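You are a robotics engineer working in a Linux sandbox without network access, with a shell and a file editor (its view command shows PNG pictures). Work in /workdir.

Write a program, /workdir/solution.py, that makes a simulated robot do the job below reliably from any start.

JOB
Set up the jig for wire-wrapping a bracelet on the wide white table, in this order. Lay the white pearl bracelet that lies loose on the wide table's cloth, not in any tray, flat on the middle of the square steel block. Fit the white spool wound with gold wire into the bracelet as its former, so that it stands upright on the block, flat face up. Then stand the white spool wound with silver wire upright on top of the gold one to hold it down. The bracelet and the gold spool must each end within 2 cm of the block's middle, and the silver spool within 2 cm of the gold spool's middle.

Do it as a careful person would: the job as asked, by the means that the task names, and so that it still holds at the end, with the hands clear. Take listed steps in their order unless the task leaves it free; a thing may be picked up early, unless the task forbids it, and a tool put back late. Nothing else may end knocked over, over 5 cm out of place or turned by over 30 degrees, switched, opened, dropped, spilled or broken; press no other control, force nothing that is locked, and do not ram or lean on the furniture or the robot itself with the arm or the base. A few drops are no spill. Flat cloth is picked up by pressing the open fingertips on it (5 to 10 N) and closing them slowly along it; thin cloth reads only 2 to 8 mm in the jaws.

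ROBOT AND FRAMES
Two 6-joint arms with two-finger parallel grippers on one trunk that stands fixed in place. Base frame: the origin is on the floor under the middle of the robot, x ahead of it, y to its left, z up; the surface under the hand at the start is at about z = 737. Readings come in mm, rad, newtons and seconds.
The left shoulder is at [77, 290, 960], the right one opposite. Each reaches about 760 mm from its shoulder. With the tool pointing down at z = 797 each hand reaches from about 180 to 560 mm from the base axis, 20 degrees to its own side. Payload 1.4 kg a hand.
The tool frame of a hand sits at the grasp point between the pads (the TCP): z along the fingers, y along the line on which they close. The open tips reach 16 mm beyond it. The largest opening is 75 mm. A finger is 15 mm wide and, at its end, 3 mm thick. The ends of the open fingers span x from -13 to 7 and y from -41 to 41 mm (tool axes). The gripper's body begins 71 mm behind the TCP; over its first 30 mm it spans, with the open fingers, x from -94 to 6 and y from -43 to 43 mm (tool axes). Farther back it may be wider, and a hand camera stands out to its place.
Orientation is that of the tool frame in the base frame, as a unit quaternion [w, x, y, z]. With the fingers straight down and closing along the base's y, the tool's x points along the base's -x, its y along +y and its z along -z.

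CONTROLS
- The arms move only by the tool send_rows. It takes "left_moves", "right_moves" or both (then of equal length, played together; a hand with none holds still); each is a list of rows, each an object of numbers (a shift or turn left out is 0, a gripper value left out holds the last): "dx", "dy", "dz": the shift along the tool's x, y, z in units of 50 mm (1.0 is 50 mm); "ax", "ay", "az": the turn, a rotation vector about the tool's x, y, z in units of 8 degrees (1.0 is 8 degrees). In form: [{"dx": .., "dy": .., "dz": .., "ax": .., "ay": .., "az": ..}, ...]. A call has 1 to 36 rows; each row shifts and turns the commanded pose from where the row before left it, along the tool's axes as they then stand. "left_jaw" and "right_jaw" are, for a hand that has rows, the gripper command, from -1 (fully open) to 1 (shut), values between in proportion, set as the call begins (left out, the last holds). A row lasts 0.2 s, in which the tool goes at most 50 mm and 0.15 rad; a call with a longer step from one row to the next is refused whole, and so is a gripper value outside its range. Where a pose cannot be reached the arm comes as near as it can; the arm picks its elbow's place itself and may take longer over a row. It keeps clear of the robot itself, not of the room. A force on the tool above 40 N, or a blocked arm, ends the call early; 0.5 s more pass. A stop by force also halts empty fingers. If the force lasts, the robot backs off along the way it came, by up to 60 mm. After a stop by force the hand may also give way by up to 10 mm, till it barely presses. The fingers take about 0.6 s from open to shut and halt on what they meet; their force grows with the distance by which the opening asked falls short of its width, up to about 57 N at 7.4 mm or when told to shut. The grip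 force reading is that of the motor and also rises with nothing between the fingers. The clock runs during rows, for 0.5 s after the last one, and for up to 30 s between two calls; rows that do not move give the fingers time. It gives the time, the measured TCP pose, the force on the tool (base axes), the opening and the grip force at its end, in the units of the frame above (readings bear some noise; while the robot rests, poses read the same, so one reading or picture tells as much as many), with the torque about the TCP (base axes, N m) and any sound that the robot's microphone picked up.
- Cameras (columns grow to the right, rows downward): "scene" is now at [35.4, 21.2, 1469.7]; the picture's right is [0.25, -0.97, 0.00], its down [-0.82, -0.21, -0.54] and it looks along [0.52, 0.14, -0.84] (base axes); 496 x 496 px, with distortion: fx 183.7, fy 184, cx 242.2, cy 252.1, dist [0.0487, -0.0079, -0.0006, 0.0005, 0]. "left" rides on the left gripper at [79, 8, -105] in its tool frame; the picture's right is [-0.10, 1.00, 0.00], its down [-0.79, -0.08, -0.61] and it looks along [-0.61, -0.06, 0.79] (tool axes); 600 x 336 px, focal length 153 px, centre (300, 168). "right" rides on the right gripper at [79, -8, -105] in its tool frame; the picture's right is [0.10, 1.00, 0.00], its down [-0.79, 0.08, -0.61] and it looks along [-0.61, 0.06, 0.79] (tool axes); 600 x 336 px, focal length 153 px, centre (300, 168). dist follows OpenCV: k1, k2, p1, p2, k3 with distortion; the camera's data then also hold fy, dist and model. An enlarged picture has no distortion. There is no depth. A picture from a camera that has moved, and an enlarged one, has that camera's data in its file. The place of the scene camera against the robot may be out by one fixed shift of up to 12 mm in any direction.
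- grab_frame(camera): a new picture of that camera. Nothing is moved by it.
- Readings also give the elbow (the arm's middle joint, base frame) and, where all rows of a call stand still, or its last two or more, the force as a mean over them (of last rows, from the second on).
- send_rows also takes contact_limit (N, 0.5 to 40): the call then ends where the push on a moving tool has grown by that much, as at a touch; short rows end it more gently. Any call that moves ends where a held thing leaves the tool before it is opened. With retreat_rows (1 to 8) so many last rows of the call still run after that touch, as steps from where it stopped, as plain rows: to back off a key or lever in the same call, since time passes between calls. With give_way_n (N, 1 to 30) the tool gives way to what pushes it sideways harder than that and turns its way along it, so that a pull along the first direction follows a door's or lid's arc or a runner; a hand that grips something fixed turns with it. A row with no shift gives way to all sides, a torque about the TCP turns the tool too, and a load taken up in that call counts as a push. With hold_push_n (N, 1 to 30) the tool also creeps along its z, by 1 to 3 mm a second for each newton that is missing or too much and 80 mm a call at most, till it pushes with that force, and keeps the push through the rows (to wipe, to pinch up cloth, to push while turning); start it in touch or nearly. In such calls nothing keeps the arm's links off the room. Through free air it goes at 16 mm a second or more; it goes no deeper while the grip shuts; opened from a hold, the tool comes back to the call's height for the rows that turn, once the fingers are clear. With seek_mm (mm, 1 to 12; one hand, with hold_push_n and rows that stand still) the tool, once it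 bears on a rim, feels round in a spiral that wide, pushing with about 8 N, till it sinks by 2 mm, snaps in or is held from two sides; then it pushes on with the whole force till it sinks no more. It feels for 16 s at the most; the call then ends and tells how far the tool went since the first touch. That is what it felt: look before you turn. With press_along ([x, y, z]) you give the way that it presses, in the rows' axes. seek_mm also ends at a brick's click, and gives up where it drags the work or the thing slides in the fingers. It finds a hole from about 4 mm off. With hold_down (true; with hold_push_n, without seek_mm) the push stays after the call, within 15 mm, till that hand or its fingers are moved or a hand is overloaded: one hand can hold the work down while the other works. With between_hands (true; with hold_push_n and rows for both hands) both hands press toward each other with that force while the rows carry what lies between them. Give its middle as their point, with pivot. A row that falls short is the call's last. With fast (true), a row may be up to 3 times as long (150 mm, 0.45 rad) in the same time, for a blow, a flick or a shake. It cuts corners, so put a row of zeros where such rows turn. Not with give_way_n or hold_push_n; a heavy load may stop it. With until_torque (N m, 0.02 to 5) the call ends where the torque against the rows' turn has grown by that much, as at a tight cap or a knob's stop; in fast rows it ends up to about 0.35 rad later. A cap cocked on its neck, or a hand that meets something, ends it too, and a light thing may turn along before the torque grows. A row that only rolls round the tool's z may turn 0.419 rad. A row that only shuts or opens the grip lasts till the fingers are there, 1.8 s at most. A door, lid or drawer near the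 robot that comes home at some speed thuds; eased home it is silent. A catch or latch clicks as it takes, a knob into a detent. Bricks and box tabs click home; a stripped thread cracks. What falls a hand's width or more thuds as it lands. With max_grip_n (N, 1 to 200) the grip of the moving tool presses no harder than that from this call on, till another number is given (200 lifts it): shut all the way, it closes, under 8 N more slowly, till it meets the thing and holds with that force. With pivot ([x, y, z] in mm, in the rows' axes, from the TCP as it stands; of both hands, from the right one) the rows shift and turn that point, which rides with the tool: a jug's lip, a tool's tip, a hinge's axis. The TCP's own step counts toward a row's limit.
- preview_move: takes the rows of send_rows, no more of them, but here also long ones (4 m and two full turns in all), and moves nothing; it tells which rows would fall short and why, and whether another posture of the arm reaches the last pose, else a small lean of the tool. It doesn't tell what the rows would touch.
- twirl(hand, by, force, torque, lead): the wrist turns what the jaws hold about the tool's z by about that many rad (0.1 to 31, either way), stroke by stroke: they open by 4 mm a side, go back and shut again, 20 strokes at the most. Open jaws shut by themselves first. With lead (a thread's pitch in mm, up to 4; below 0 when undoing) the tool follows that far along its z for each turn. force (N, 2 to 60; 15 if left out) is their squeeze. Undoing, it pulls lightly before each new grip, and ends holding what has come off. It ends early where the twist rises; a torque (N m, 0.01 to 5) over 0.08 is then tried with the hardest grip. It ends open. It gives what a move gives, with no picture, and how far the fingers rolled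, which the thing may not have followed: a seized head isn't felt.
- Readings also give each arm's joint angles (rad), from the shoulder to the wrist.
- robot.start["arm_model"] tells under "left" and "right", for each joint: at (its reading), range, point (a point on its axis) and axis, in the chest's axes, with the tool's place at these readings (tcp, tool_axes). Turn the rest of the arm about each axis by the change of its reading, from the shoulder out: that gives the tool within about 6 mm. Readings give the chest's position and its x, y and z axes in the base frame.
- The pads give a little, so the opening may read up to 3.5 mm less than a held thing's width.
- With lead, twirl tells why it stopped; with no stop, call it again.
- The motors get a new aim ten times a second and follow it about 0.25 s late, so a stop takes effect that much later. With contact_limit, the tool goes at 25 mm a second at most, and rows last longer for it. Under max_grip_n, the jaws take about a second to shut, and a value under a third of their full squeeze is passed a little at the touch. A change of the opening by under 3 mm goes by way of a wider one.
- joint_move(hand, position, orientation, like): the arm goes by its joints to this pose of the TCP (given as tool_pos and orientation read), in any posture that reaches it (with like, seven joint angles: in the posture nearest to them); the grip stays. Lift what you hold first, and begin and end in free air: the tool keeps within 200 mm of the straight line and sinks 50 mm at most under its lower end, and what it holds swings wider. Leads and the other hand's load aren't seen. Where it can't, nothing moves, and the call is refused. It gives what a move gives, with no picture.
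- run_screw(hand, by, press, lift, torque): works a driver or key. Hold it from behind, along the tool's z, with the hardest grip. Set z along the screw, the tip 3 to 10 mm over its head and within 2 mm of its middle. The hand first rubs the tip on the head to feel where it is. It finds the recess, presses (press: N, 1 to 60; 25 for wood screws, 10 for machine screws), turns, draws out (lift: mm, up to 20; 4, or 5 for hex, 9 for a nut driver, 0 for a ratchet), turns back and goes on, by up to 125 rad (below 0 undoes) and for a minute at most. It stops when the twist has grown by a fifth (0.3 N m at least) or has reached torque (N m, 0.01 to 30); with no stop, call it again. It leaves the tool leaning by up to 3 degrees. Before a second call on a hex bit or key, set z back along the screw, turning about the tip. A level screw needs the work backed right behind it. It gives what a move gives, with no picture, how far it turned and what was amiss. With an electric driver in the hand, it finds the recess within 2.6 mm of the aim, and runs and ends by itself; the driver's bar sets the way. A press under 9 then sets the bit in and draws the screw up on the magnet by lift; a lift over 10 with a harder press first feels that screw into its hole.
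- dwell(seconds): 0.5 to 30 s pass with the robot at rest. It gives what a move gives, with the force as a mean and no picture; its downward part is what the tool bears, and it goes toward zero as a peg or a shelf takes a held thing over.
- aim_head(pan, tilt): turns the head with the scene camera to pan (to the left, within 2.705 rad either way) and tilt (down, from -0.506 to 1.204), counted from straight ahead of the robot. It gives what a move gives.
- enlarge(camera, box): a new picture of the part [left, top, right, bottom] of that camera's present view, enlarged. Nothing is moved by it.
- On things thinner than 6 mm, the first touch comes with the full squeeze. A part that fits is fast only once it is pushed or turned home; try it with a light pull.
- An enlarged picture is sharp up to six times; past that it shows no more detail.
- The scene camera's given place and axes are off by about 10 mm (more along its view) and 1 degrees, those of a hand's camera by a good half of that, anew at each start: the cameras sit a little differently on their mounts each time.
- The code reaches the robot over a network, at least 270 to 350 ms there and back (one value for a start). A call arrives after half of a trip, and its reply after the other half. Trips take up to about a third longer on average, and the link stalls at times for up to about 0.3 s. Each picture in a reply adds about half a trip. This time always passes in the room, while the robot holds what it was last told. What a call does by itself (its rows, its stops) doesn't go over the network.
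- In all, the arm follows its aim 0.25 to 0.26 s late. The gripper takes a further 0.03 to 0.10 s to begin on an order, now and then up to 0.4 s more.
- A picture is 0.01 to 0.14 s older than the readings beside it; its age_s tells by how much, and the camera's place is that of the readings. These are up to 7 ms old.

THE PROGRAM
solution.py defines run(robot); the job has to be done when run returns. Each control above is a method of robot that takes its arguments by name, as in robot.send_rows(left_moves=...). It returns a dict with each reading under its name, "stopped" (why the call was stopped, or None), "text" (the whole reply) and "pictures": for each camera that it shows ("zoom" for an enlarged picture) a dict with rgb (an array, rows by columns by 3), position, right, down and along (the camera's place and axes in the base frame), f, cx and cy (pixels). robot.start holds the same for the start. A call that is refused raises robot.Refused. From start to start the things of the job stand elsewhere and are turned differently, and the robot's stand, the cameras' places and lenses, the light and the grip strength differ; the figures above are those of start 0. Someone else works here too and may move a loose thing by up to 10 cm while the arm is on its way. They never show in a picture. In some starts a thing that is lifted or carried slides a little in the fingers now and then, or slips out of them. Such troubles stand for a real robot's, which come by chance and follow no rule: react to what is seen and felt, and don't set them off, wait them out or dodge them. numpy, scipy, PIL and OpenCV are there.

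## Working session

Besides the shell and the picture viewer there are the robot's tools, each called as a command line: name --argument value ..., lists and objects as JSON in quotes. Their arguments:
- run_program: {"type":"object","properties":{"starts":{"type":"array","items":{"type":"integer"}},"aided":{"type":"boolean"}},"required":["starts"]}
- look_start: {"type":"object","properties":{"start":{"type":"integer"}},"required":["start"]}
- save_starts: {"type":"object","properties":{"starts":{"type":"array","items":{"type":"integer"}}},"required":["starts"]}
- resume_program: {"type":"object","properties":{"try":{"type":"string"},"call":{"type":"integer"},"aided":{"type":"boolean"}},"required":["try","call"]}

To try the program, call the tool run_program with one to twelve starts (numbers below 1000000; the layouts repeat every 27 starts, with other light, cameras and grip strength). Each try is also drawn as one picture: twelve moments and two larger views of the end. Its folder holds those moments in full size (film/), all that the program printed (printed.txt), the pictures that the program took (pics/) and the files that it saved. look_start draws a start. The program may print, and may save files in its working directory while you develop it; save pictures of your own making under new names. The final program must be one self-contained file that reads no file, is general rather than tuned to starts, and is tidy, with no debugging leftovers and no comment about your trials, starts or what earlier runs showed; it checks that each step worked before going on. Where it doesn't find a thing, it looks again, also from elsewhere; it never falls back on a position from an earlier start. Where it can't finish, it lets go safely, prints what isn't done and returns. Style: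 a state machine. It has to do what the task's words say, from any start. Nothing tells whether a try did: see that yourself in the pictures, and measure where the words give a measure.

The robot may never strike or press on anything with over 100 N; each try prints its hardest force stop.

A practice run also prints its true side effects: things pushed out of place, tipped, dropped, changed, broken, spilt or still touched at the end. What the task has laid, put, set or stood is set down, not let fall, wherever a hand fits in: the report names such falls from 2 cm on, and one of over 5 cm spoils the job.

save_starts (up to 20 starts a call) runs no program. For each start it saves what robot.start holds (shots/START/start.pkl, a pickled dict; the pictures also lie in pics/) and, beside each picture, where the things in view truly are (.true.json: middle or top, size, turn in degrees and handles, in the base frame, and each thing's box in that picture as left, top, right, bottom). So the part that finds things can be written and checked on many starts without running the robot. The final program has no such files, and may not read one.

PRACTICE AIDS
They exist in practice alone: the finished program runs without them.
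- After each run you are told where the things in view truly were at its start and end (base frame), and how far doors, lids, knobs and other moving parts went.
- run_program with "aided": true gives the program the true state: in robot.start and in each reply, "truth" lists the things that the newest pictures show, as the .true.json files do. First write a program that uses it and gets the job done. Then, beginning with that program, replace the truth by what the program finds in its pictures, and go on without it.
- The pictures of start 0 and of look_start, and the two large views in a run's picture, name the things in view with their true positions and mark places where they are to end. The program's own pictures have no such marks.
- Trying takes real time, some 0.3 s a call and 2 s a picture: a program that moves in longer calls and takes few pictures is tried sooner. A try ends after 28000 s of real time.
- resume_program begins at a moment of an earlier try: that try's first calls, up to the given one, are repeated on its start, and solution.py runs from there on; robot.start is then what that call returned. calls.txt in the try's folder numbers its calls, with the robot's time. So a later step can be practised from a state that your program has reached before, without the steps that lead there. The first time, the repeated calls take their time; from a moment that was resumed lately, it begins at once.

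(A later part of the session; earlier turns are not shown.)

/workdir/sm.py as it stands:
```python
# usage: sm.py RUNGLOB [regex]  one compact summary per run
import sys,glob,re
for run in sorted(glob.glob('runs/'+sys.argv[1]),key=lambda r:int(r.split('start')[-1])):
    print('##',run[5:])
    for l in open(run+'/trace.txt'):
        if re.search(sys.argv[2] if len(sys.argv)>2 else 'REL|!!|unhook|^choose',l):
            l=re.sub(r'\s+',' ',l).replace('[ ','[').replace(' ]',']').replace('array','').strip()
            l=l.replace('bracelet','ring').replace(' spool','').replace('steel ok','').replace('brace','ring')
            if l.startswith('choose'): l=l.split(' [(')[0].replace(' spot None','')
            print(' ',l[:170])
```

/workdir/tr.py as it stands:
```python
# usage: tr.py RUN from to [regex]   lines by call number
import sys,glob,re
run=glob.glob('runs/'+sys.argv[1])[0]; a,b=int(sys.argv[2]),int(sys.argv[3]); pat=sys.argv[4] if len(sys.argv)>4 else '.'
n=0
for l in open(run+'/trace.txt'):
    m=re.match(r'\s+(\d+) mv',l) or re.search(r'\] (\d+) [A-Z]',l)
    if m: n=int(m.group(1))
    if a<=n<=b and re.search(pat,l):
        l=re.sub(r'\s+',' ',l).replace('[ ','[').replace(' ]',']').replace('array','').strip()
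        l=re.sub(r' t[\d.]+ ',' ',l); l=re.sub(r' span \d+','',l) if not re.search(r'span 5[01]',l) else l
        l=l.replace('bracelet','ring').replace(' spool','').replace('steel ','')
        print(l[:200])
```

run_program --starts '[9,10,11,12,13,14,15,16]'

```text
start 9: the program ran to its end; ended at 518 s after 378 calls; force stops 0; side effects: none; picture: runs/022_start9/film.png
truly, at the start (base frame, mm): pearl bracelet middle [402.0, -106.0, 749.0], turned 142.0 degrees; steel bench block middle [616.0, -56.0, 755.0], turned 126.0 degrees; wire spool middle [524.0, 170.0, 758.0], turned 14.0 degrees; wire spool middle [411.0, 93.0, 758.0], turned 14.0 degrees; silicone mat middle [500.0, -360.0, 746.0], turned -1.0 degrees; gingham napkin middle [500.0, -360.0, 745.0], its own corners [[374.0, -507.0, 745.0], [619.0, -513.0, 745.0], [626.0, -213.0, 745.0], [381.0, -207.0, 745.0]], 100% lying open; silicone mat middle [510.0, 361.0, 746.0], turned 7.0 degrees; lemon napkin middle [510.0, 361.0, 745.0], its own corners [[384.0, 214.0, 745.0], [629.0, 208.0, 745.0], [636.0, 508.0, 745.0], [391.0, 514.0, 745.0]], 100% lying open; stirring stick middle [697.0, 163.0, 746.0], turned 25.0 degrees
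truly, at the end (base frame, mm): pearl bracelet middle [608.0, -61.0, 769.0], turned 110.0 degrees; steel bench block middle [616.0, -56.0, 755.0], turned 126.0 degrees; wire spool middle [608.0, -61.0, 778.0], turned -26.0 degrees; wire spool middle [609.0, -62.0, 804.0], turned -11.0 degrees; silicone mat middle [500.0, -360.0, 746.0], turned -1.0 degrees; gingham napkin middle [500.0, -360.0, 745.0], its own corners [[374.0, -507.0, 745.0], [619.0, -513.0, 745.0], [626.0, -213.0, 745.0], [381.0, -207.0, 745.0]], 100% lying open; silicone mat middle [510.0, 361.0, 746.0], turned 7.0 degrees; lemon napkin middle [510.0, 361.0, 745.0], its own corners [[384.0, 214.0, 745.0], [629.0, 208.0, 745.0], [636.0, 508.0, 745.0], [391.0, 514.0, 745.0]], 100% lying open; resin bottle cap middle [507.0, -635.0, 806.0], turned -17.0 degrees; small resin bottle middle [507.0, -635.0, 770.0], turned -17.0 degrees; ultraviolet torch button middle [563.0, 692.0, 838.0], slid to -0.0 (shut 0.0, open 2.0); necklace cord middle [461.0, -706.0, 746.0]; ultraviolet torch middle [564.0, -687.0, 790.0], turned 48.0 degrees; ultraviolet torch middle [563.0, 692.0, 790.0], turned 61.0 degrees; stirring stick middle [681.0, -451.0, 746.0], turned 13.0 degrees; resin bottle cap middle [622.0, 653.0, 806.0], turned 39.0 degrees
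truly, parts that move: ultraviolet torch button slides from 0 (shut) to 2 (open) mm: -0 at the start, -0 to -0 on the way, -0 at the end; jet lighter trigger slides from 0 (shut) to 2 (open) mm: -0 at the start, -0 to -0 on the way, -0 at the end
grasp: the fingers missed the gold spool
inspect: the steel block is not as it should be
The jig is set up.

start 10: the program ran to its end; ended at 1909 s after 1545 calls; force stops 2, the hardest at 40 N; side effects: none; picture: runs/022_start10/film.png
truly, at the start (base frame, mm): pearl bracelet middle [411.0, -94.0, 749.0], turned 24.0 degrees; steel bench block middle [554.0, 10.0, 755.0], turned 124.0 degrees; wire spool middle [446.0, 188.0, 758.0], turned 142.0 degrees; wire spool middle [417.0, 63.0, 758.0], turned 62.0 degrees; silicone mat middle [450.0, -310.0, 746.0], turned -1.0 degrees; gingham napkin middle [450.0, -310.0, 745.0], its own corners [[324.0, -457.0, 745.0], [569.0, -463.0, 745.0], [576.0, -163.0, 745.0], [331.0, -157.0, 745.0]], 100% lying open; silicone mat middle [460.0, 411.0, 746.0], turned 7.0 degrees; lemon napkin middle [460.0, 411.0, 745.0], its own corners [[334.0, 264.0, 745.0], [579.0, 258.0, 745.0], [586.0, 558.0, 745.0], [341.0, 564.0, 745.0]], 100% lying open; stirring stick middle [647.0, 213.0, 746.0], turned 25.0 degrees
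truly, at the end (base frame, mm): pearl bracelet middle [549.0, 1.0, 769.0], turned 24.0 degrees; steel bench block middle [554.0, 10.0, 755.0], turned 124.0 degrees; wire spool middle [550.0, 2.0, 778.0], turned 99.0 degrees; wire spool middle [424.0, 62.0, 758.0], turned 62.0 degrees; silicone mat middle [450.0, -310.0, 746.0], turned -1.0 degrees; gingham napkin middle [450.0, -310.0, 745.0], its own corners [[324.0, -457.0, 745.0], [569.0, -463.0, 745.0], [576.0, -163.0, 745.0], [331.0, -157.0, 745.0]], 100% lying open; silicone mat middle [460.0, 411.0, 746.0], turned 7.0 degrees; lemon napkin middle [460.0, 411.0, 745.0], its own corners [[334.0, 264.0, 745.0], [579.0, 258.0, 745.0], [586.0, 558.0, 745.0], [341.0, 564.0, 745.0]], 100% lying open; resin bottle cap middle [457.0, -585.0, 806.0], turned -17.0 degrees; small resin bottle middle [457.0, -585.0, 770.0], turned -17.0 degrees; ultraviolet torch button middle [514.0, -637.0, 838.0], slid to -0.0 (shut 0.0, open 2.0); ultraviolet torch middle [514.0, -637.0, 790.0], turned 48.0 degrees; necklace cord middle [411.0, -656.0, 746.0]; stirring stick middle [631.0, -401.0, 746.0], turned 13.0 degrees; stirring stick middle [647.0, -398.0, 746.0], turned 13.0 degrees; ultraviolet torch button middle [513.0, 742.0, 838.0], slid to -0.0 (shut 0.0, open 2.0)
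truly, parts that move: ultraviolet torch button slides from 0 (shut) to 2 (open) mm: -0 at the start, -0 to -0 on the way, -0 at the end
align: the bracelet is no longer where it was seen
inspect: the steel block is not as it should be
inspect: the bracelet is not as it should be
grasp: the fingers missed the gold spool
align: the bracelet is no longer where it was seen
ease_in: the right arm stopped: stopped in row 2 (right hand): the force on the tool passed its limit at 40 N (the readings are from after the stop); the commanded pose is now the measured one
inspect: the bracelet is not as it should be
align: the bracelet is no longer where it was seen
centre: the bracelet is no longer where it was seen
recover: the right arm stopped: stopped in row 2 (right hand): the force on the tool passed its limit at 40 N (the readings are from after the stop); the commanded pose is now the measured one
inspect: the bracelet is not as it should be
inspect: the bracelet is not as it should be
carry: the bracelet is out of reach with this grip
carry: the bracelet is out of reach with this grip
inspect: the bracelet is not as it should be
carry: the right hand does not see the bracelet
Not done: placing the silver spool.

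start 11: the program ran to its end; ended at 263 s after 188 calls; force stops 0; side effects: none; picture: runs/022_start11/film.png
truly, at the start (base frame, mm): pearl bracelet middle [364.0, -112.0, 749.0], turned 86.0 degrees; steel bench block middle [540.0, 18.0, 755.0], turned -162.0 degrees; wire spool middle [548.0, 134.0, 758.0], turned 128.0 degrees; wire spool middle [354.0, 134.0, 758.0], turned 129.0 degrees; silicone mat middle [510.0, 361.0, 746.0], turned 7.0 degrees; lemon napkin middle [510.0, 361.0, 745.0], its own corners [[384.0, 214.0, 745.0], [629.0, 208.0, 745.0], [636.0, 508.0, 745.0], [391.0, 514.0, 745.0]], 100% lying open; silicone mat middle [500.0, -360.0, 746.0], turned -1.0 degrees; gingham napkin middle [500.0, -360.0, 745.0], its own corners [[374.0, -507.0, 745.0], [619.0, -513.0, 745.0], [626.0, -213.0, 745.0], [381.0, -207.0, 745.0]], 100% lying open; stirring stick middle [697.0, 163.0, 746.0], turned 25.0 degrees; stirring stick middle [712.0, 170.0, 746.0], turned 25.0 degrees
truly, at the end (base frame, mm): pearl bracelet middle [540.0, 21.0, 769.0], turned 102.0 degrees; steel bench block middle [540.0, 18.0, 755.0], turned -162.0 degrees; wire spool middle [539.0, 21.0, 778.0], turned 116.0 degrees; wire spool middle [536.0, 23.0, 804.0], turned 132.0 degrees; silicone mat middle [500.0, -360.0, 746.0], turned -1.0 degrees; gingham napkin middle [500.0, -360.0, 745.0], its own corners [[374.0, -507.0, 745.0], [619.0, -513.0, 745.0], [626.0, -213.0, 745.0], [381.0, -207.0, 745.0]], 100% lying open; silicone mat middle [510.0, 361.0, 746.0], turned 7.0 degrees; lemon napkin middle [510.0, 361.0, 745.0], its own corners [[384.0, 214.0, 745.0], [629.0, 208.0, 745.0], [636.0, 508.0, 745.0], [391.0, 514.0, 745.0]],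 100% lying open; resin bottle cap middle [507.0, -635.0, 806.0], turned -17.0 degrees; small resin bottle middle [507.0, -635.0, 770.0], turned -17.0 degrees; ultraviolet torch button middle [564.0, -687.0, 838.0], slid to -0.0 (shut 0.0, open 2.0); ultraviolet torch button middle [563.0, 692.0, 838.0], slid to -0.0 (shut 0.0, open 2.0); necklace cord middle [461.0, -706.0, 746.0]; ultraviolet torch middle [563.0, 692.0, 790.0], turned 61.0 degrees; ultraviolet torch middle [564.0, -687.0, 790.0], turned 48.0 degrees; resin bottle cap middle [622.0, 653.0, 806.0], turned 39.0 degrees
truly, parts that move: ultraviolet torch button slides from 0 (shut) to 2 (open) mm: -0 at the start, -0 to -0 on the way, -0 at the end
descend: the gold spool is no longer where it was seen
The jig is set up.

start 12: the program ran to its end; ended at 268 s after 214 calls; force stops 0; side effects: none; picture: runs/022_start12/film.png
truly, at the start (base frame, mm): pearl bracelet middle [573.0, -140.0, 749.0], turned -165.0 degrees; steel bench block middle [474.0, 27.0, 755.0], turned 30.0 degrees; wire spool middle [631.0, 14.0, 758.0], turned -49.0 degrees; wire spool middle [470.0, 159.0, 758.0], turned 8.0 degrees; resin bottle cap middle [557.0, -635.0, 806.0], turned -17.0 degrees; small resin bottle middle [557.0, -635.0, 770.0], turned -17.0 degrees; necklace cord middle [511.0, -706.0, 746.0]; silicone mat middle [550.0, -360.0, 746.0], turned -1.0 degrees; gingham napkin middle [550.0, -360.0, 745.0], its own corners [[424.0, -507.0, 745.0], [669.0, -513.0, 745.0], [676.0, -213.0, 745.0], [431.0, -207.0, 745.0]], 100% lying open; ultraviolet torch middle [614.0, -687.0, 790.0], turned 48.0 degrees; silicone mat middle [560.0, 361.0, 746.0], turned 7.0 degrees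; lemon napkin middle [560.0, 361.0, 745.0], its own corners [[434.0, 214.0, 745.0], [679.0, 208.0, 745.0], [686.0, 508.0, 745.0], [441.0, 514.0, 745.0]], 100% lying open; stirring stick middle [731.0, -451.0, 746.0], turned 13.0 degrees
truly, at the end (base frame, mm): pearl bracelet middle [477.0, 28.0, 769.0], turned -154.0 degrees; steel bench block middle [474.0, 27.0, 755.0], turned 30.0 degrees; wire spool middle [476.0, 29.0, 778.0], turned -49.0 degrees; wire spool middle [476.0, 28.0, 804.0], turned -7.0 degrees; silicone mat middle [550.0, -360.0, 746.0], turned -1.0 degrees; gingham napkin middle [550.0, -360.0, 745.0], its own corners [[424.0, -507.0, 745.0], [669.0, -513.0, 745.0], [676.0, -213.0, 745.0], [431.0, -207.0, 745.0]], 100% lying open; silicone mat middle [560.0, 361.0, 746.0], turned 7.0 degrees; lemon napkin middle [560.0, 361.0, 745.0], its own corners [[434.0, 214.0, 745.0], [679.0, 208.0, 745.0], [686.0, 508.0, 745.0], [441.0, 514.0, 745.0]], 100% lying open; resin bottle cap middle [557.0, -635.0, 806.0], turned -17.0 degrees; small resin bottle middle [557.0, -635.0, 770.0], turned -17.0 degrees; necklace cord middle [511.0, -706.0, 746.0]
carry: the left arm stopped: stopped in row 5 (left hand): the held thing left the tool; the commanded pose is now the measured one
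The jig is set up.

start 13: the program ran to its end; ended at 265 s after 225 calls; force stops 0; side effects: none; picture: runs/022_start13/film.png
truly, at the start (base frame, mm): pearl bracelet middle [427.0, -117.0, 749.0], turned -122.0 degrees; steel bench block middle [557.0, 28.0, 755.0], turned -100.0 degrees; wire spool middle [411.0, 146.0, 758.0], turned -171.0 degrees; wire spool middle [314.0, 60.0, 758.0], turned 57.0 degrees; silicone mat middle [460.0, 361.0, 746.0], turned 7.0 degrees; lemon napkin middle [460.0, 361.0, 745.0], its own corners [[334.0, 214.0, 745.0], [579.0, 208.0, 745.0], [586.0, 508.0, 745.0], [341.0, 514.0, 745.0]], 100% lying open; silicone mat middle [450.0, -360.0, 746.0], turned -1.0 degrees; gingham napkin middle [450.0, -360.0, 745.0], its own corners [[324.0, -507.0, 745.0], [569.0, -513.0, 745.0], [576.0, -213.0, 745.0], [331.0, -207.0, 745.0]], 100% lying open; stirring stick middle [647.0, 163.0, 746.0], turned 25.0 degrees; stirring stick middle [662.0, 170.0, 746.0], turned 25.0 degrees; stirring stick middle [631.0, -451.0, 746.0], turned 13.0 degrees; stirring stick middle [647.0, -448.0, 746.0], turned 13.0 degrees; jet lighter middle [778.0, -286.0, 799.0], turned 93.0 degrees
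truly, at the end (base frame, mm): pearl bracelet middle [550.0, 34.0, 769.0], turned -77.0 degrees; steel bench block middle [557.0, 28.0, 755.0], turned -100.0 degrees; wire spool middle [550.0, 34.0, 778.0], turned -179.0 degrees; wire spool middle [561.0, 29.0, 804.0], turned 75.0 degrees; silicone mat middle [450.0, -360.0, 746.0], turned -1.0 degrees; gingham napkin middle [450.0, -360.0, 745.0], its own corners [[324.0, -507.0, 745.0], [569.0, -513.0, 745.0], [576.0, -213.0, 745.0], [331.0, -207.0, 745.0]], 100% lying open; silicone mat middle [460.0, 361.0, 746.0], turned 7.0 degrees; lemon napkin middle [460.0, 361.0, 745.0], its own corners [[334.0, 214.0, 745.0], [579.0, 208.0, 745.0], [586.0, 508.0, 745.0], [341.0, 514.0, 745.0]], 100% lying open; resin bottle cap middle [457.0, -635.0, 806.0], turned -17.0 degrees; small resin bottle middle [457.0, -635.0, 770.0], turned -17.0 degrees; ultraviolet torch button middle [514.0, -687.0, 838.0], slid to -0.0 (shut 0.0, open 2.0); ultraviolet torch button middle [513.0, 692.0, 838.0], slid to -0.0 (shut 0.0, open 2.0); stirring stick middle [631.0, -451.0, 746.0], turned 13.0 degrees; resin bottle cap middle [572.0, 653.0, 806.0], turned 39.0 degrees; ultraviolet torch middle [514.0, -687.0, 790.0], turned 48.0 degrees; ultraviolet torch middle [513.0, 692.0, 790.0], turned 61.0 degrees
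truly, parts that move: ultraviolet torch button slides from 0 (shut) to 2 (open) mm: -0 at the start, -0 to -0 on the way, -0 at the end
The jig is set up.

start 14: the program ran to its end; ended at 235 s after 185 calls; force stops 0; side effects: none; picture: runs/022_start14/film.png
truly, at the start (base frame, mm): pearl bracelet middle [582.0, -204.0, 749.0], turned 12.0 degrees; steel bench block middle [495.0, -63.0, 755.0], turned 61.0 degrees; wire spool middle [541.0, 63.0, 758.0], turned 139.0 degrees; wire spool middle [302.0, 96.0, 758.0], turned -111.0 degrees; silicone mat middle [460.0, 311.0, 746.0], turned 7.0 degrees; lemon napkin middle [460.0, 311.0, 745.0], its own corners [[334.0, 164.0, 745.0], [579.0, 158.0, 745.0], [586.0, 458.0, 745.0], [341.0, 464.0, 745.0]], 100% lying open; silicone mat middle [450.0, -410.0, 746.0], turned -1.0 degrees; gingham napkin middle [450.0, -410.0, 745.0], its own corners [[324.0, -557.0, 745.0], [569.0, -563.0, 745.0], [576.0, -263.0, 745.0], [331.0, -257.0, 745.0]], 100% lying open; resin bottle cap middle [457.0, -685.0, 806.0], turned -17.0 degrees; stirring stick middle [647.0, 113.0, 746.0], turned 25.0 degrees; small resin bottle middle [457.0, -685.0, 770.0], turned -17.0 degrees; stirring stick middle [662.0, 120.0, 746.0], turned 25.0 degrees; necklace cord middle [411.0, -756.0, 746.0]; ultraviolet torch middle [514.0, -737.0, 790.0], turned 48.0 degrees
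truly, at the end (base frame, mm): pearl bracelet middle [490.0, -57.0, 769.0], turned 20.0 degrees; steel bench block middle [495.0, -63.0, 755.0], turned 61.0 degrees; wire spool middle [489.0, -56.0, 778.0], turned 125.0 degrees; wire spool middle [489.0, -56.0, 804.0], turned -140.0 degrees; silicone mat middle [450.0, -410.0, 746.0], turned -1.0 degrees; gingham napkin middle [450.0, -410.0, 745.0], its own corners [[324.0, -557.0, 745.0], [569.0, -563.0, 745.0], [576.0, -263.0, 745.0], [331.0, -257.0, 745.0]], 100% lying open; silicone mat middle [460.0, 311.0, 746.0], turned 7.0 degrees; lemon napkin middle [460.0, 311.0, 745.0], its own corners [[334.0, 164.0, 745.0], [579.0, 158.0, 745.0], [586.0, 458.0, 745.0], [341.0, 464.0, 745.0]], 100% lying open; ultraviolet torch button middle [513.0, 642.0, 838.0], slid to -0.0 (shut 0.0, open 2.0); resin bottle cap middle [457.0, -685.0, 806.0], turned -17.0 degrees; resin bottle cap middle [572.0, 603.0, 806.0], turned 39.0 degrees; ultraviolet torch middle [513.0, 642.0, 790.0], turned 61.0 degrees; small resin bottle middle [457.0, -685.0, 770.0], turned -17.0 degrees; small resin bottle middle [572.0, 603.0, 770.0], turned 39.0 degrees; stirring stick middle [631.0, -501.0, 746.0], turned 13.0 degrees; stirring stick middle [647.0, -498.0, 746.0], turned 13.0 degrees
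truly, parts that move: ultraviolet torch button slides from 0 (shut) to 2 (open) mm: -0 at the start, -0 to -0 on the way, -0 at the end
descend: the gold spool is no longer where it was seen
The jig is set up.

start 15: the program ran to its end; ended at 398 s after 324 calls; force stops 0; side effects: none; picture: runs/022_start15/film.png
truly, at the start (base frame, mm): pearl bracelet middle [416.0, -150.0, 749.0], turned -133.0 degrees; steel bench block middle [589.0, -6.0, 755.0], turned 162.0 degrees; wire spool middle [512.0, 145.0, 758.0], turned -16.0 degrees; wire spool middle [318.0, 49.0, 758.0], turned -24.0 degrees; silicone mat middle [450.0, -360.0, 746.0], turned -1.0 degrees; silicone mat middle [460.0, 361.0, 746.0], turned 7.0 degrees; gingham napkin middle [450.0, -360.0, 745.0], its own corners [[324.0, -507.0, 745.0], [569.0, -513.0, 745.0], [576.0, -213.0, 745.0], [331.0, -207.0, 745.0]], 100% lying open; lemon napkin middle [460.0, 361.0, 745.0], its own corners [[334.0, 214.0, 745.0], [579.0, 208.0, 745.0], [586.0, 508.0, 745.0], [341.0, 514.0, 745.0]], 100% lying open; stirring stick middle [647.0, 163.0, 746.0], turned 25.0 degrees; stirring stick middle [662.0, 170.0, 746.0], turned 25.0 degrees
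truly, at the end (base frame, mm): pearl bracelet middle [589.0, -3.0, 769.0], turned -119.0 degrees; steel bench block middle [589.0, -6.0, 755.0], turned 162.0 degrees; wire spool middle [588.0, -3.0, 778.0], turned -44.0 degrees; wire spool middle [590.0, -3.0, 804.0], turned -11.0 degrees; silicone mat middle [450.0, -360.0, 746.0], turned -1.0 degrees; silicone mat middle [460.0, 361.0, 746.0], turned 7.0 degrees; gingham napkin middle [450.0, -360.0, 745.0], its own corners [[324.0, -507.0, 745.0], [569.0, -513.0, 745.0], [576.0, -213.0, 745.0], [331.0, -207.0, 745.0]], 100% lying open; lemon napkin middle [460.0, 361.0, 745.0], its own corners [[334.0, 214.0, 745.0], [579.0, 208.0, 745.0], [586.0, 508.0, 745.0], [341.0, 514.0, 745.0]], 100% lying open; resin bottle cap middle [457.0, -635.0, 806.0], turned -17.0 degrees; small resin bottle middle [457.0, -635.0, 770.0], turned -17.0 degrees; ultraviolet torch button middle [514.0, -687.0, 838.0], slid to -0.0 (shut 0.0, open 2.0); ultraviolet torch button middle [513.0, 692.0, 838.0], slid to -0.0 (shut 0.0, open 2.0); stirring stick middle [631.0, -451.0, 746.0], turned 13.0 degrees; resin bottle cap middle [572.0, 653.0, 806.0], turned 39.0 degrees; ultraviolet torch middle [514.0, -687.0, 790.0], turned 48.0 degrees; necklace cord middle [411.0, -706.0, 746.0]
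truly, parts that move: ultraviolet torch button slides from 0 (shut) to 2 (open) mm: -0 at the start, -0 to -0 on the way, -0 at the end
inspect: the gold spool is not as it should be
carry: the left hand does not see the bracelet
The jig is set up.

start 16: the program ran to its end; ended at 868 s after 653 calls; force stops 0; side effects: wire spool tipped; picture: runs/022_start16/film.png
truly, at the start (base frame, mm): pearl bracelet middle [561.0, -133.0, 749.0], turned 80.0 degrees; steel bench block middle [393.0, -52.0, 755.0], turned 27.0 degrees; wire spool middle [519.0, 6.0, 758.0], turned 118.0 degrees; wire spool middle [500.0, 161.0, 758.0], turned 57.0 degrees; silicone mat middle [500.0, -360.0, 746.0], turned -1.0 degrees; gingham napkin middle [500.0, -360.0, 745.0], its own corners [[374.0, -507.0, 745.0], [619.0, -513.0, 745.0], [626.0, -213.0, 745.0], [381.0, -207.0, 745.0]], 100% lying open
truly, at the end (base frame, mm): pearl bracelet middle [392.0, -46.0, 769.0], turned 66.0 degrees; steel bench block middle [393.0, -52.0, 755.0], turned 27.0 degrees; wire spool middle [392.0, -46.0, 778.0], turned 78.0 degrees; wire spool middle [452.0, 30.0, 773.0], turned -61.0 degrees; silicone mat middle [500.0, -360.0, 746.0], turned -1.0 degrees; gingham napkin middle [500.0, -360.0, 745.0], its own corners [[374.0, -507.0, 745.0], [619.0, -513.0, 745.0], [626.0, -213.0, 745.0], [381.0, -207.0, 745.0]], 100% lying open; silicone mat middle [510.0, 361.0, 746.0], turned 7.0 degrees; lemon napkin middle [510.0, 361.0, 745.0], its own corners [[384.0, 214.0, 745.0], [629.0, 208.0, 745.0], [636.0, 508.0, 745.0], [391.0, 514.0, 745.0]], 100% lying open; resin bottle cap middle [507.0, -635.0, 806.0], turned -17.0 degrees; small resin bottle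 middle [507.0, -635.0, 770.0], turned -17.0 degrees; ultraviolet torch button middle [563.0, 692.0, 838.0], slid to -0.0 (shut 0.0, open 2.0); necklace cord middle [461.0, -706.0, 746.0]; ultraviolet torch middle [564.0, -687.0, 790.0], turned 48.0 degrees; ultraviolet torch middle [563.0, 692.0, 790.0], turned 61.0 degrees; resin bottle cap middle [622.0, 653.0, 806.0], turned 39.0 degrees; stirring stick middle [681.0, -451.0, 746.0], turned 13.0 degrees
truly, parts that move: ultraviolet torch button slides from 0 (shut) to 2 (open) mm: -0 at the start, -0 to -0 on the way, -0 at the end; jet lighter trigger slides from 0 (shut) to 2 (open) mm: -0 at the start, -0 to -0 on the way, -0 at the end
carry: the left arm stopped: stopped in row 6 (left hand): the held thing left the tool; the commanded pose is now the measured one
inspect: the silver spool is not as it should be
inspect: the silver spool is not as it should be
inspect: the bracelet is not as it should be
approach: the left hand does not see the gold spool
survey: the right arm stopped: out of reach
survey: the right arm stopped: out of reach
survey: the right arm stopped: out of reach
survey: the right arm stopped: out of reach
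survey: the right arm stopped: out of reach
survey: the silver spool is not to be found
survey: the silver spool is not to be found
survey: the silver spool is not to be found
survey: the silver spool is not to be found
approach: the left hand does not see the silver spool
survey: the silver spool is not to be found
Not done: placing the silver spool.
```

```bash
cd /workdir && python3 sm.py '022*' | cut -c1-150
```

```text
## 022_start9
  choose ring right tilt 32 swing -25 -33.0
  REL ring [1.3 -3.6 0.9] 0.9  74 Br0.60 Bl0.67
  choose gold left tilt 38 swing 0 0.0
  !! grasp: the fingers missed the gold
  REL ring NONE steel NONE 110 Br0.08 Bl0.17
  REL ring NONE steel NONE 112 Br0.07 Bl0.24
  !! inspect: the steel block is not as it should be
  choose ring right tilt 34 swing -25 -33.0
  REL ring [1.7 -2.6 0.9] 1.0  189 Br0.61 Bl0.67
  choose gold left tilt 12 swing 0 0.0 spot [407.1 -15. 745.]
  choose gold right tilt 24 swing 0 0.0
  REL gold [0.4 -1.5 -1.8] 0.4 ring [-9.7 0.2 0.7] 0.5  326 Sp0.58 Br0.65 Bl0.71
  choose silver right tilt 30 swing 0 0.0
  REL silve [-0.7 -0.9 -0.5] 1.8 ring [-9.7 -0. 0.6] 0.6  377 Sp0.56 Br0.63 Bl0.74
  !! The jig is set up.
## 022_start10
  choose ring left tilt -12 swing 114 33.0
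  REL ring [5.8 -1.2 0.9] 1.0  60 Br0.51 Bl0.75
  choose gold left tilt 18 swing 0 0.0
  == unhook gold
  !! align: the ring is no longer where it was seen
  REL ring [-9.7 24.4 -3.5] 3.3  192 Br0.58 Bl0.47
  REL ring ok steel NONE 194 Br0.58 Bl0.39
  !! inspect: the steel block is not as it should be
  choose ring left tilt -14 swing 114 33.0
  REL ring [-0.8 7.1 -0.1] 2.4  256 Br0.48 Bl0.75
  choose gold left tilt 16 swing 0 0.0
  REL gold [0.1 -1.5 -1.5] 1.0 ring [-5.2 15.1 1.8] 0.6  308 Sp0.56 Br0.56 Bl0.63
  REL gold [0.4 -2.5 -2.6] 0.8 ring [-5.6 16.4 3.3] 0.7  310 Sp0.47 Br0.55 Bl0.61
  !! inspect: the ring is not as it should be
  choose gold left tilt 24 swing 0 0.0 spot [413.9 -45. 745.]
  !! grasp: the fingers missed the gold
  choose gold left tilt 26 swing 0 0.0 spot [413.9 -45. 745.]
  choose ring right tilt -16 swing -114 -33.0
  REL ring [4.4 -4.8 0.1] 0.9  448 Br0.55 Bl0.79
  choose gold right tilt 18 swing 0 0.0
  !! align: the ring is no longer where it was seen
  REL ring [2.7 -4.2 1.4] 1.0  508 Br0.72 Bl0.72
  choose gold right tilt 18 swing 0 0.0
  !! ease_in: the right arm stopped: stopped in row 2 (right hand): the force on the tool passed its limit at 40 N (the readings are from after the st
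  REL ring [-13.2 -7. 1.] 0.9  617 Br0.73 Bl0.71
  REL ring [-13.4 -7. 1.2] 0.9  619 Br0.74 Bl0.72
  !! inspect: the ring is not as it should be
  choose ring left tilt -16 swing -114 -33.0
  REL ring [3.5 -5.7 2.2] 2.8  685 Br0.34 Bl0.74
  choose gold right tilt 16 swing 0 0.0
  !! align: the ring is no longer where it was seen
  REL ring [5.1 -6.9 0.9] 0.4  744 Br0.72 Bl0.72
  choose gold right tilt 18 swing 0 0.0
  == unhook gold
  !! centre: the ring is no longer where it was seen
  !! recover: the right arm stopped: stopped in row 2 (right hand): the force on the tool passed its limit at 40 N (the readings are from after the st
  REL ring [-29.5 -6.1 1.5] 0.4  906 Br0.68 Bl0.74
  REL ring [-29.3 -6. 1.1] 0.3  908 Br0.68 Bl0.74
  !! inspect: the ring is not as it should be
  choose ring right tilt -4 swing -106 -33.0
  REL ring [5.3 -1.6 2.3] 0.2  970 Br0.64 Bl0.75
  choose gold right tilt 18 swing 0 0.0
  REL gold [1.1 3.9 4.2] 13.5 ring [0.8 -3.7 0.8] 2.3  1039 Sp0.54 Br0.53 Bl0.69
  REL gold [0.6 1.4 5.5] 9.6 ring [6.4 -1.5 -7.5] 4.5  1041 Sp0.59 Br0.67 Bl0.60
  !! inspect: the ring is not as it should be
  choose gold right tilt 16 swing 0 0.0 spot [415. -30. 745.]
  choose ring right tilt -14 swing -114 -33.0
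  REL ring [11.5 -4.3 -0.5] 1.6  1151 Br0.54 Bl0.83
  REL ring [11.3 -2.9 2.8] 1.9  1153 Br0.57 Bl0.80
  choose gold right tilt 18 swing 0 0.0
  !! carry: the ring is out of reach with this grip
  REL ring [9.9 -3.9 1.4] 0.8  1205 Br0.69 Bl0.74
  choose gold right tilt 18 swing 0 0.0
  !! carry: the ring is out of reach with this grip
  REL ring [16.4 -0.8 -6.9] 5.3  1264 Br0.67 Bl0.64
  REL ring [19.7 -0.5 -9.] 5.2  1266 Br0.66 Bl0.62
  !! inspect: the ring is not as it should be
  choose ring right tilt 26 swing 25 33.0
  REL ring [10. -4.3 0.6] 1.2  1329 Br0.73 Bl0.73
  choose gold right tilt 20 swing 0 0.0
  == unhook gold
  REL gold ok ring NONE  1485 Sp0.60 Br0.24 Bl0.74
  REL gold [0.1 2.5 -2.] 0.5 ring [-9.4 -5.2 1.1] 0.2  1487 Sp0.61 Br0.66 Bl0.73
  choose silver right tilt 24 swing 0 0.0
  !! carry: the right hand does not see the ring
  REL gold [-0.1 2.3 -1.4] 0.5 ring [-9.3 -5.2 1.] 0.5  1543 Sp0.65 Br0.64 Bl0.72
  !! Not done: placing the silver.
## 022_start11
  choose ring left tilt -4 swing -98 -33.0
  REL ring NONE  55 Br0.31 Bl0.64
  REL ring [4.8 -2.9 2.8] 1.6  57 Br0.34 Bl0.67
  choose gold left tilt 14 swing 0 0.0
  !! descend: the gold is no longer where it was seen
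  choose gold left tilt 30 swing 0 0.0
  REL gold [-1.3 -1.7 -2.4] 0.4 ring [-1.8 4.7 2.8] 0.4  131 Sp0.55 Br0.52 Bl0.58
  choose silver left tilt 22 swing 0 0.0
  REL silve [3.2 2.9 -0.8] 1.4 ring [-1.7 4.8 3.4] 0.9  186 Sp0.53 Br0.51 Bl0.45
  !! The jig is set up.
## 022_start12
  choose ring right tilt -4 swing -106 -33.0
  REL ring [3.5 5.1 2.6] 0.4  59 Br0.50 Bl0.66
  choose gold left tilt 38 swing 0 0.0
  !! carry: the left arm stopped: stopped in row 5 (left hand): the held thing left the tool; the commanded pose is now the measured one
  REL ring [3.1 5.9 0.9] 1.2  95 Br0.54 Bl0.60
  choose gold left tilt 34 swing 0 0.0
  REL gold [-0.9 1.1 -2.3] 0.6 ring [3.1 1. 2.] 0.4  155 Sp0.52 Br0.45 Bl0.51
  choose silver left tilt 12 swing 0 0.0
  REL silve [1.3 0.2 -0.5] 1.6 ring [2.7 0.7 0.9] 0.9  213 Sp0.46 Br0.46 Bl0.72
  !! The jig is set up.
## 022_start13
  choose ring left tilt -18 swing -114 -33.0
  REL ring [2.4 -4.3 1.5] 0.5  62 Br0.37 Bl0.66
  choose gold left tilt 16 swing 0 0.0
  REL gold [0. -2.7 -2.5] 1.1 ring [4. 9.7 0.5] 1.2  168 Sp0.54 Br0.55 Bl0.64
  choose silver left tilt 24 swing 0 0.0
  REL silve [2.3 -12.4 -1.4] 0.5 ring [4.2 8.4 0.7] 1.2  222 Sp0.49 Br0.47 Bl0.77
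  REL silve [2.2 -11.6 -0.1] 1.7 ring [3.7 8.8 -0.9] 1.4  224 Sp0.57 Br0.53 Bl0.70
  !! The jig is set up.
## 022_start14
  choose ring right tilt -4 swing -75 -33.0
  REL ring [1.2 0.4 2.8] 0.6  56 Br0.62 Bl0.75
  choose gold left tilt 16 swing 0 0.0
  !! descend: the gold is no longer where it was seen
  choose gold left tilt 14 swing 0 0.0
  REL gold [0.2 0.7 -1.6] 0.2 ring [2.6 7. -0.3] 1.0  129 Sp0.62 Br0.58 Bl0.69
  choose silver right tilt 12 swing 0 0.0
  REL silve [-1.1 0.8 -3.] 1.1 ring [5.4 7.3 0.5] 4.6  183 Sp0.66 Br0.53 Bl0.59
  !! The jig is set up.
## 022_start15
  choose ring left tilt 30 swing -25 -33.0
  REL ring [3.4 -5.8 2.1] 0.7  60 Br0.45 Bl0.64
  choose gold left tilt 26 swing 0 0.0
  REL gold [0.5 4.3 -4.3] 0.4 ring [3.2 7.7 3.6] 0.6  140 Sp0.41 Br0.49 Bl0.62
  REL gold [1. 4.9 -4.9] 1.1 ring [3.4 8.5 4.5] 0.9  142 Sp0.39 Br0.48 Bl0.64
  !! inspect: the gold is not as it should be
  choose gold left tilt 32 swing 0 0.0
  REL gold [0.4 3.3 -3.8] 0.2 ring [1.9 3.3 1.8] 1.5  198 Sp0.49 Br0.48 Bl0.73
  choose silver left tilt 34 swing 0 0.0
  !! carry: the left hand does not see the ring
  REL gold [0.4 4.6 -4.9] 0.8 ring [2. 3. 1.2] 1.3  260 Sp0.45 Br0.52 Bl0.70
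  REL gold [0.2 3.2 -3.6] 0.5 ring [3.3 4.3 2.8] 1.4  262 Sp0.46 Br0.48 Bl0.66
  choose silver left tilt 34 swing 0 0.0
  REL silve [-1.4 1.3 -1.] 2.7 ring [2.1 2.7 0.9] 1.6  322 Sp0.40 Br0.48 Bl0.73
  !! The jig is set up.
## 022_start16
  choose ring right tilt -4 swing -90 -33.0
  REL ring [2.2 -3. 1.7] 0.8  63 Br0.45 Bl0.74
  choose gold left tilt 18 swing 0 0.0
  REL gold [-0.5 -1.1 -1.4] 0.3 ring [2. 7.3 -0.] 1.4  126 Sp0.60 Br0.57 Bl0.67
  choose silver left tilt 12 swing 0 0.0
  !! carry: the left arm stopped: stopped in row 6 (left hand): the held thing left the tool; the commanded pose is now the measured one
  REL gold [-0.8 -0.8 -1.3] 0.7 ring [1.7 6.6 -0.8] 2.0  167 Sp0.58 Br0.55 Bl0.66
  choose silver left tilt 12 swing 0 0.0
  REL silve [2.3 6.2 -20.2] 6.6 ring [1.6 10.3 1.7] 1.9  215 Sp0.39 Br0.58 Bl0.67
  REL silve [6.1 8. -15.2] 8.3 ring [1.8 10.8 1.3] 1.6  217 Sp0.38 Br0.65 Bl0.71
  !! inspect: the silver is not as it should be
  choose silver left tilt 12 swing 0 0.0
  REL silve [2.5 7.8 -13.9] 9.7 ring [1.8 15. 1.8] 0.9  266 Sp0.39 Br0.59 Bl0.70
  REL silve [3.6 9.5 -11.5] 9.4 ring [1.9 15.8 1.6] 1.2  268 Sp0.38 Br0.63 Bl0.70
  !! inspect: the silver is not as it should be
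  choose silver left tilt 12 swing 0 0.0
  REL silve [2.8 4.6 -15.2] 4.6 ring [1.5 16.8 -1.6] 2.3  324 Sp0.42 Br0.60 Bl0.70
  REL silve [3. 5.5 -14.2] 5.4 ring [1.7 16.6 -1.6] 2.1  326 Sp0.42 Br0.63 Bl0.74
  !! inspect: the ring is not as it should be
  choose silver left tilt 12 swing 0 0.0 spot [381.4 105. 745.]
  choose gold left tilt 12 swing 0 0.0 spot [381.2 105. 745.]
  !! approach: the left hand does not see the gold
  choose ring right tilt -4 swing -25 -33.0
  REL ring [3.6 -2. -3.5] 1.5  436 Br0.36 Bl0.67
  !! survey: the right arm stopped: out of reach
  !! survey: the right arm stopped: out of reach
  !! survey: the right arm stopped: out of reach
  !! survey: the right arm stopped: out of reach
  !! survey: the right arm stopped: out of reach
  choose gold left tilt 12 swing 0 0.0
  REL gold [-1. -1.2 -2.] 1.2 ring [2.3 7.5 3.2] 1.0  533 Sp0.56 Br0.49 Bl0.69
  !! survey: the silver is not to be found
  !! survey: the silver is not to be found
  !! survey: the silver is not to be found
  !! survey: the silver is not to be found
  choose silver left tilt 12 swing 0 0.0
  !! approach: the left hand does not see the silver
  !! survey: the silver is not to be found
  !! Not done: placing the silver.
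```

```bash
cd /workdir && python3 tr.py 022_start16 150 218 | cut -c1-170
```

```text
track silver [500.4 159.9 742.2] lean [1.8 1.2] 150 Sp0.68/1.0
== grasp silver
151 mv l p [498.5 161.8 771.8] d [-0.9 0.3 -2.3] lag [2.1 -0.9 3.3] F [-1.3, 0.9, 2.1] w 53.7 19.5
held [2.6 0.2 29.6] lean [0.1 0.3] 152 Sp0.65/0.9
== lift silver
153 mv l p [492.1 163.4 799.] d [-6.3 1.9 27.2] lag [-4.3 0.7 -9.8] F [-0.6, 1.0, -2.6] w 53.7 18.7
154 mv l p [492.6 163.7 811.] d [0.5 0.3 12.] lag [-3.8 1. -11.7] F [0.7, 0.4, -2.3] w 53.7 18.7
held [3.3 0.2 29.] lean [0.7 2.9] 155 Sp0.68/0.9
== carry silver
156 mv l p [431.7 43.5 810.8] d [-61.1 -120.2 0.2] lag [-1.4 0.9 -4.5] F [1.9, 0.0, -1.2] w 53.7 19.0
157 mv l p [427.3 38. 811.8] d [-4.4 -5.5 1.] lag [-2.4 2.5 -5.5] F [-1.5, 2.2, -1.5] w 53.7 19.3
158 mv l p [426.8 38. 827.4] d [-0.5 0. 15.6] lag [-2.9 2.5 -10.] F [-1.8, 1.7, -2.8] w 53.7 18.9
159 mv l p [427. 38.1 831.7] d [0.2 0.1 4.3] lag [-2.7 2.6 -10.3] F [1.2, -0.5, -2.9] w 53.7 19.4
160 mv l p [392.2 -43.8 839.4] d [-34.8 -81.9 7.7] lag [0. 0. 0.] F [2.0, -1.8, -0.6] w 30.0 0.1 stopped in row 6 (left hand): the held thing left the tool; the commanded
!! carry: the left arm stopped: stopped in row 6 (left hand): the held thing left the tool; the commanded pose is now the measured one
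== recover silver
161 mv l p [393. -42.8 839.3] d [0.8 1. -0.1] lag [0.8 1. -0.1] F [-6.0, 5.8, -0.6] w 0.1 29.2
162 mv l p [392.6 -43.2 839.5] d [-0.4 -0.4 0.2] lag [0.4 0.6 0.1] F [0.6, 0.2, 0.2] w 74.3 0.1
163 mv l p [392.2 -43. 839.5] d [-0.4 0.2 0.] lag [0. 0.8 -2.7] F [-2.3, 1.9, -0.9] w 74.3 0.1
search silver [387.5 -39. 773.3] lean [5.1 2.9] 164 Sp0.28/1.0 Sp0.26/1.0 Sp0.26/1.0 Sp0.37/1.0 Sp0.29/0.8 mount [-3.6 2.3 5.4]
== revisit silver
165 mv l p [392.3 -43.1 839.6] d [0.1 0.4 0.1] lag [0.1 0.7 -2.6] F [-2.4, 1.4, -1.0] w 74.3 0.1
166 mv l p [393.7 -44. 837.4] d [1.4 -0.9 -2.2] lag [-0.4 1.2 -4.8] F [3.6, -3.0, 0.1] w 74.3 0.0
== inspect silver
REL gold [-0.8 -0.8 -1.3] 0.7 brace [1.7 6.6 -0.8] 2.0 ok 167 Sp0.58 Br0.55 Bl0.66
== survey silver
168 mv l p [393.2 -43.5 863.9] d [-0.3 0.8 26.6] lag [-0.9 1.7 -11.1] F [0.1, -1.0, -2.8] w 74.3 0.0
169 mv l p [329.9 398.8 999.7] d [-63.3 442.3 135.8] lag [-0.1 -1.1 -0.3] F [0.0, -0.5, -0.1] w 74.3 0.1
choose silver left tilt 12 swing 0 0.0 spot None [([393.6, -52.2]), ([392.7, -46.1]), ([393.2, -47.]), ([387.5, -39.])] [-11.8 -13. 0.]
== approach silver
177 mv l p [384.4 -38.8 899.1] d [54.5 -437.5 -100.5] lag [-0.2 -1.5 4.6] F [1.4, -2.4, 0.7] w 74.3 0.0
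search silver [386.5 -37.2 776.2] lean [8.1 5.7] 178 Sp0.33/1.0 Sp0.29/1.0 Sp0.28/1.0 Sp0.27/1.0 Sp0.28/1.0 mount [-3.6 2.3 5.4]
== descend silver
179 mv l p [385.8 -40. 845.7] d [1.4 -0.9 -52.8] lag [-2.2 -0. 3.4] F [-4.3, 5.0, -0.6] w 74.3 0.1 span 503
track silver [387. -37.6 774.2] lean [8.7 4.9] 180 Sp0.44/1.0
181 mv l p [388.4 -40.2 844.3] d [3. -0.1 -1.1] lag [0.3 -0.3 1.9] F [0.2, 0.1, 1.0] w 74.3 0.0 span 502
182 mv l p [389.5 -42. 830.3] d [1.1 -1.8 -14.] lag [1.3 -1.3 7.5] F [-4.8, 6.7, 1.1] w 74.3 0.0 span 502
183 mv l p [387.8 -39.9 822.8] d [-1.7 2.1 -7.5] lag [0.8 -0.4 5.5] F [-3.2, 3.9, 0.6] w 74.3 0.1 span 502
track silver [385.9 -38.2 773.3] lean [8.1 5.5] 184 Sp0.43/1.0
185 mv l p [386.5 -39.8 807.9] d [-1.2 -0. -14.6] lag [0. 0.8 5.8] F [-4.8, 4.7, 0.3] w 74.3 0.1 span 502
186 mv l p [387.2 -40.5 805.6] d [0.7 -0.7 -2.3] lag [0.2 1.2 5.] F [-3.7, 6.0, 0.1] w 74.3 0.1 span 502
track silver [385.9 -39. 772.7] lean [7.7 5.2] 187 Sp0.41/1.0
== grasp silver
188 mv l p [387.5 -41.5 804.1] d [0.4 -0.9 -1.] lag [0.5 0.2 3.5] F [3.5, -2.7, 1.4] w 54.3 16.7 span 502
held [3.6 0.1 30.1] lean [5.8 4.3] 189 Sp0.45/0.9
== lift silver
190 mv l p [386.4 -39.9 810.5] d [-0.9 1.6 6.7] lag [-0.6 1.8 -6.7] F [-0.3, 0.4, -1.2] w 54.3 16.0 span 505
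191 mv l p [386.6 -40.4 821.] d [0.2 -0.5 10.5] lag [-0.4 1.3 -6.3] F [-2.7, 2.6, -1.7] w 54.3 16.2 span 507
held [4. -0.1 29.8] lean [6.3 5.5] 192 Sp0.50/0.9
== carry silver
193 mv l p [384.6 -37.9 832.4] d [-1.7 2.4 11.6] lag [-1. 2.4 -10.1] F [-3.8, 4.6, -2.7] w 54.3 16.5 span 508
194 mv l p [390.6 -44.4 828.8] d [6. -6.5 -3.6] lag [-1. 2.1 -7.5] F [7.9, -8.1, -1.8] w 54.3 16.2
held [3.7 -0.2 29.8] lean [0.4 0.7] 195 Sp0.46/0.9
search ring [391.7 -43.1 765.9] lean [1. 0.7] 196 Br0.53/0.6 Br0.54/0.6 Br0.53/0.6 Br0.17/0.6 mount [-3.6 2.3 5.4]
== align silver
held [3.7 -0.2 29.9] lean [0.6 1.1] 197 Sp0.46/0.9
track ring [391.5 -42.8 766.6] lean [1. 0.6] 197 Sp0.46/0.9 Br0.56/0.6
OFF out -0.1 lat 1.1 h 5.7 lean -1.4 -0.4 lag -2 -0 -8 ring 476.8
198 mv l p [389.2 -42.6 828.1] d [-1.1 2. -0.3] lag [-2.4 2.7 -8.2] F [4.1, -4.7, -0.8] w 54.3 15.9
held [3.8 -0.2 29.8] lean [-0.1 0.4] 199 Sp0.46/0.9
track ring [391.6 -42.6 766.8] lean [1. 0.6] 199 Sp0.46/0.9 Br0.57/0.5
OFF out -1.5 lat 0.8 h 5.0 lean -0.3 -0.5 lag -3 0 -8 ring 476.7
held [3.8 -0.3 29.7] lean [-0.2 0.5] 200 Sp0.45/0.9
track ring [391.6 -42.6 766.8] lean [1. 0.5] 200 Sp0.45/0.9 Br0.57/0.5
OFF out -1.5 lat 0.8 h 5.1 lean -0.2 -0.6 lag -3 0 -8 ring 476.7
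== lower silver
held [3.8 -0.3 29.7] lean [-0.3 0.6] 201 Sp0.45/0.9
track ring [391.6 -42.6 766.8] lean [1. 0.5] 201 Sp0.45/0.9 Br0.57/0.5
OFF out -1.6 lat 0.8 h 5.2 lean -0.2 -0.6 lag -3 0 -8 ring 476.8
202 mv l p [388.6 -42.3 826.7] d [-0.6 0.6 -1.2] lag [-0.9 0.7 1.7] F [-1.5, 2.1, -0.8] w 54.3 16.2
203 mv l p [388.6 -42.5 825.6] d [0. -0.2 -1.1] lag [-0.4 -0. 3.] F [-2.6, 3.4, -0.2] w 54.3 16.7
204 mv l p [388.6 -42.9 824.5] d [0. -0.4 -1.1] lag [0.1 -1. 4.3] F [1.0, 0.0, 0.8] w 54.3 16.5
205 mv l p [388.2 -42.2 822.9] d [-0.4 0.7 -1.6] lag [0.2 -0.8 5.1] F [-1.5, 2.5, 0.4] w 54.3 16.1
206 mv l p [388. -41.9 820.8] d [-0.2 0.3 -2.1] lag [0.5 -1.1 5.4] F [0.4, 0.2, 0.9] w 54.3 16.0
207 mv l p [387.2 -40.9 817.1] d [-0.8 1. -3.7] lag [0.3 -0.6 4.1] F [-2.9, 4.0, 0.1] w 54.3 16.5
208 mv l p [386.7 -40.1 813.9] d [-0.5 0.8 -3.2] lag [0.3 -0.4 3.2] F [-3.0, 2.3, 0.1] w 54.3 16.1
209 mv l p [386.3 -39.5 811.4] d [-0.4 0.6 -2.5] lag [0.4 -0.4 3.1] F [-1.7, 2.4, 0.2] w 54.3 16.4
210 mv l p [386.1 -39.8 811.1] d [-0.2 -0.3 -0.3] lag [0.8 -1.3 5.2] F [-3.9, 4.1, 0.6] w 54.3 16.4
211 mv l p [386.2 -39.7 811.] d [0.1 0.1 -0.1] lag [1.5 -1.8 7.5] F [1.1, -1.2, 2.6] w 54.3 16.2
== release silver
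212 mv l p [386. -39.1 811.5] d [-0.2 0.6 0.5] lag [-0.2 0.6 0.5] F [-1.2, 1.8, -0.7] w 54.3 16.5
213 mv l p [386.1 -39.1 811.4] d [0.1 0. -0.1] lag [-0.1 0.6 0.4] F [-1.1, 2.1, -0.8] w 75.0 0.0
214 mv l p [384.8 -37.1 857.7] d [-1.3 2. 46.3] lag [-1.4 2.6 -8.7] F [-1.3, 0.5, -2.4] w 75.0 0.0
== inspect silver
REL silve [2.3 6.2 -20.2] 6.6 brace [1.6 10.3 1.7] 1.9 ok 215 Sp0.39 Br0.58 Bl0.67
216 mv l p [368.6 -20.6 880.9] d [-16. 16.8 23.5] lag [-0.3 1.1 -5.5] F [4.4, -4.6, 0.9] w 75.0 0.1
REL silve [6.1 8. -15.2] 8.3 brace [1.8 10.8 1.3] 1.6 ok 217 Sp0.38 Br0.65 Bl0.71
!! inspect: the silver is not as it should be
== survey silver
218 mv l p [327.5 400.6 1001.5] d [-41.1 421.6 120.9] lag [-2.5 0.7 1.5] F [-3.4, -0.9, -2.5] w 75.0 0.2
choose silver left tilt 12 swing 0 0.0 spot None [([393.8, -52.9]), ([390.9, -42.9]), ([392.3, -44.]), ([384.8, -35.])] [-11.8 -13. 0.]
== approach silver
```

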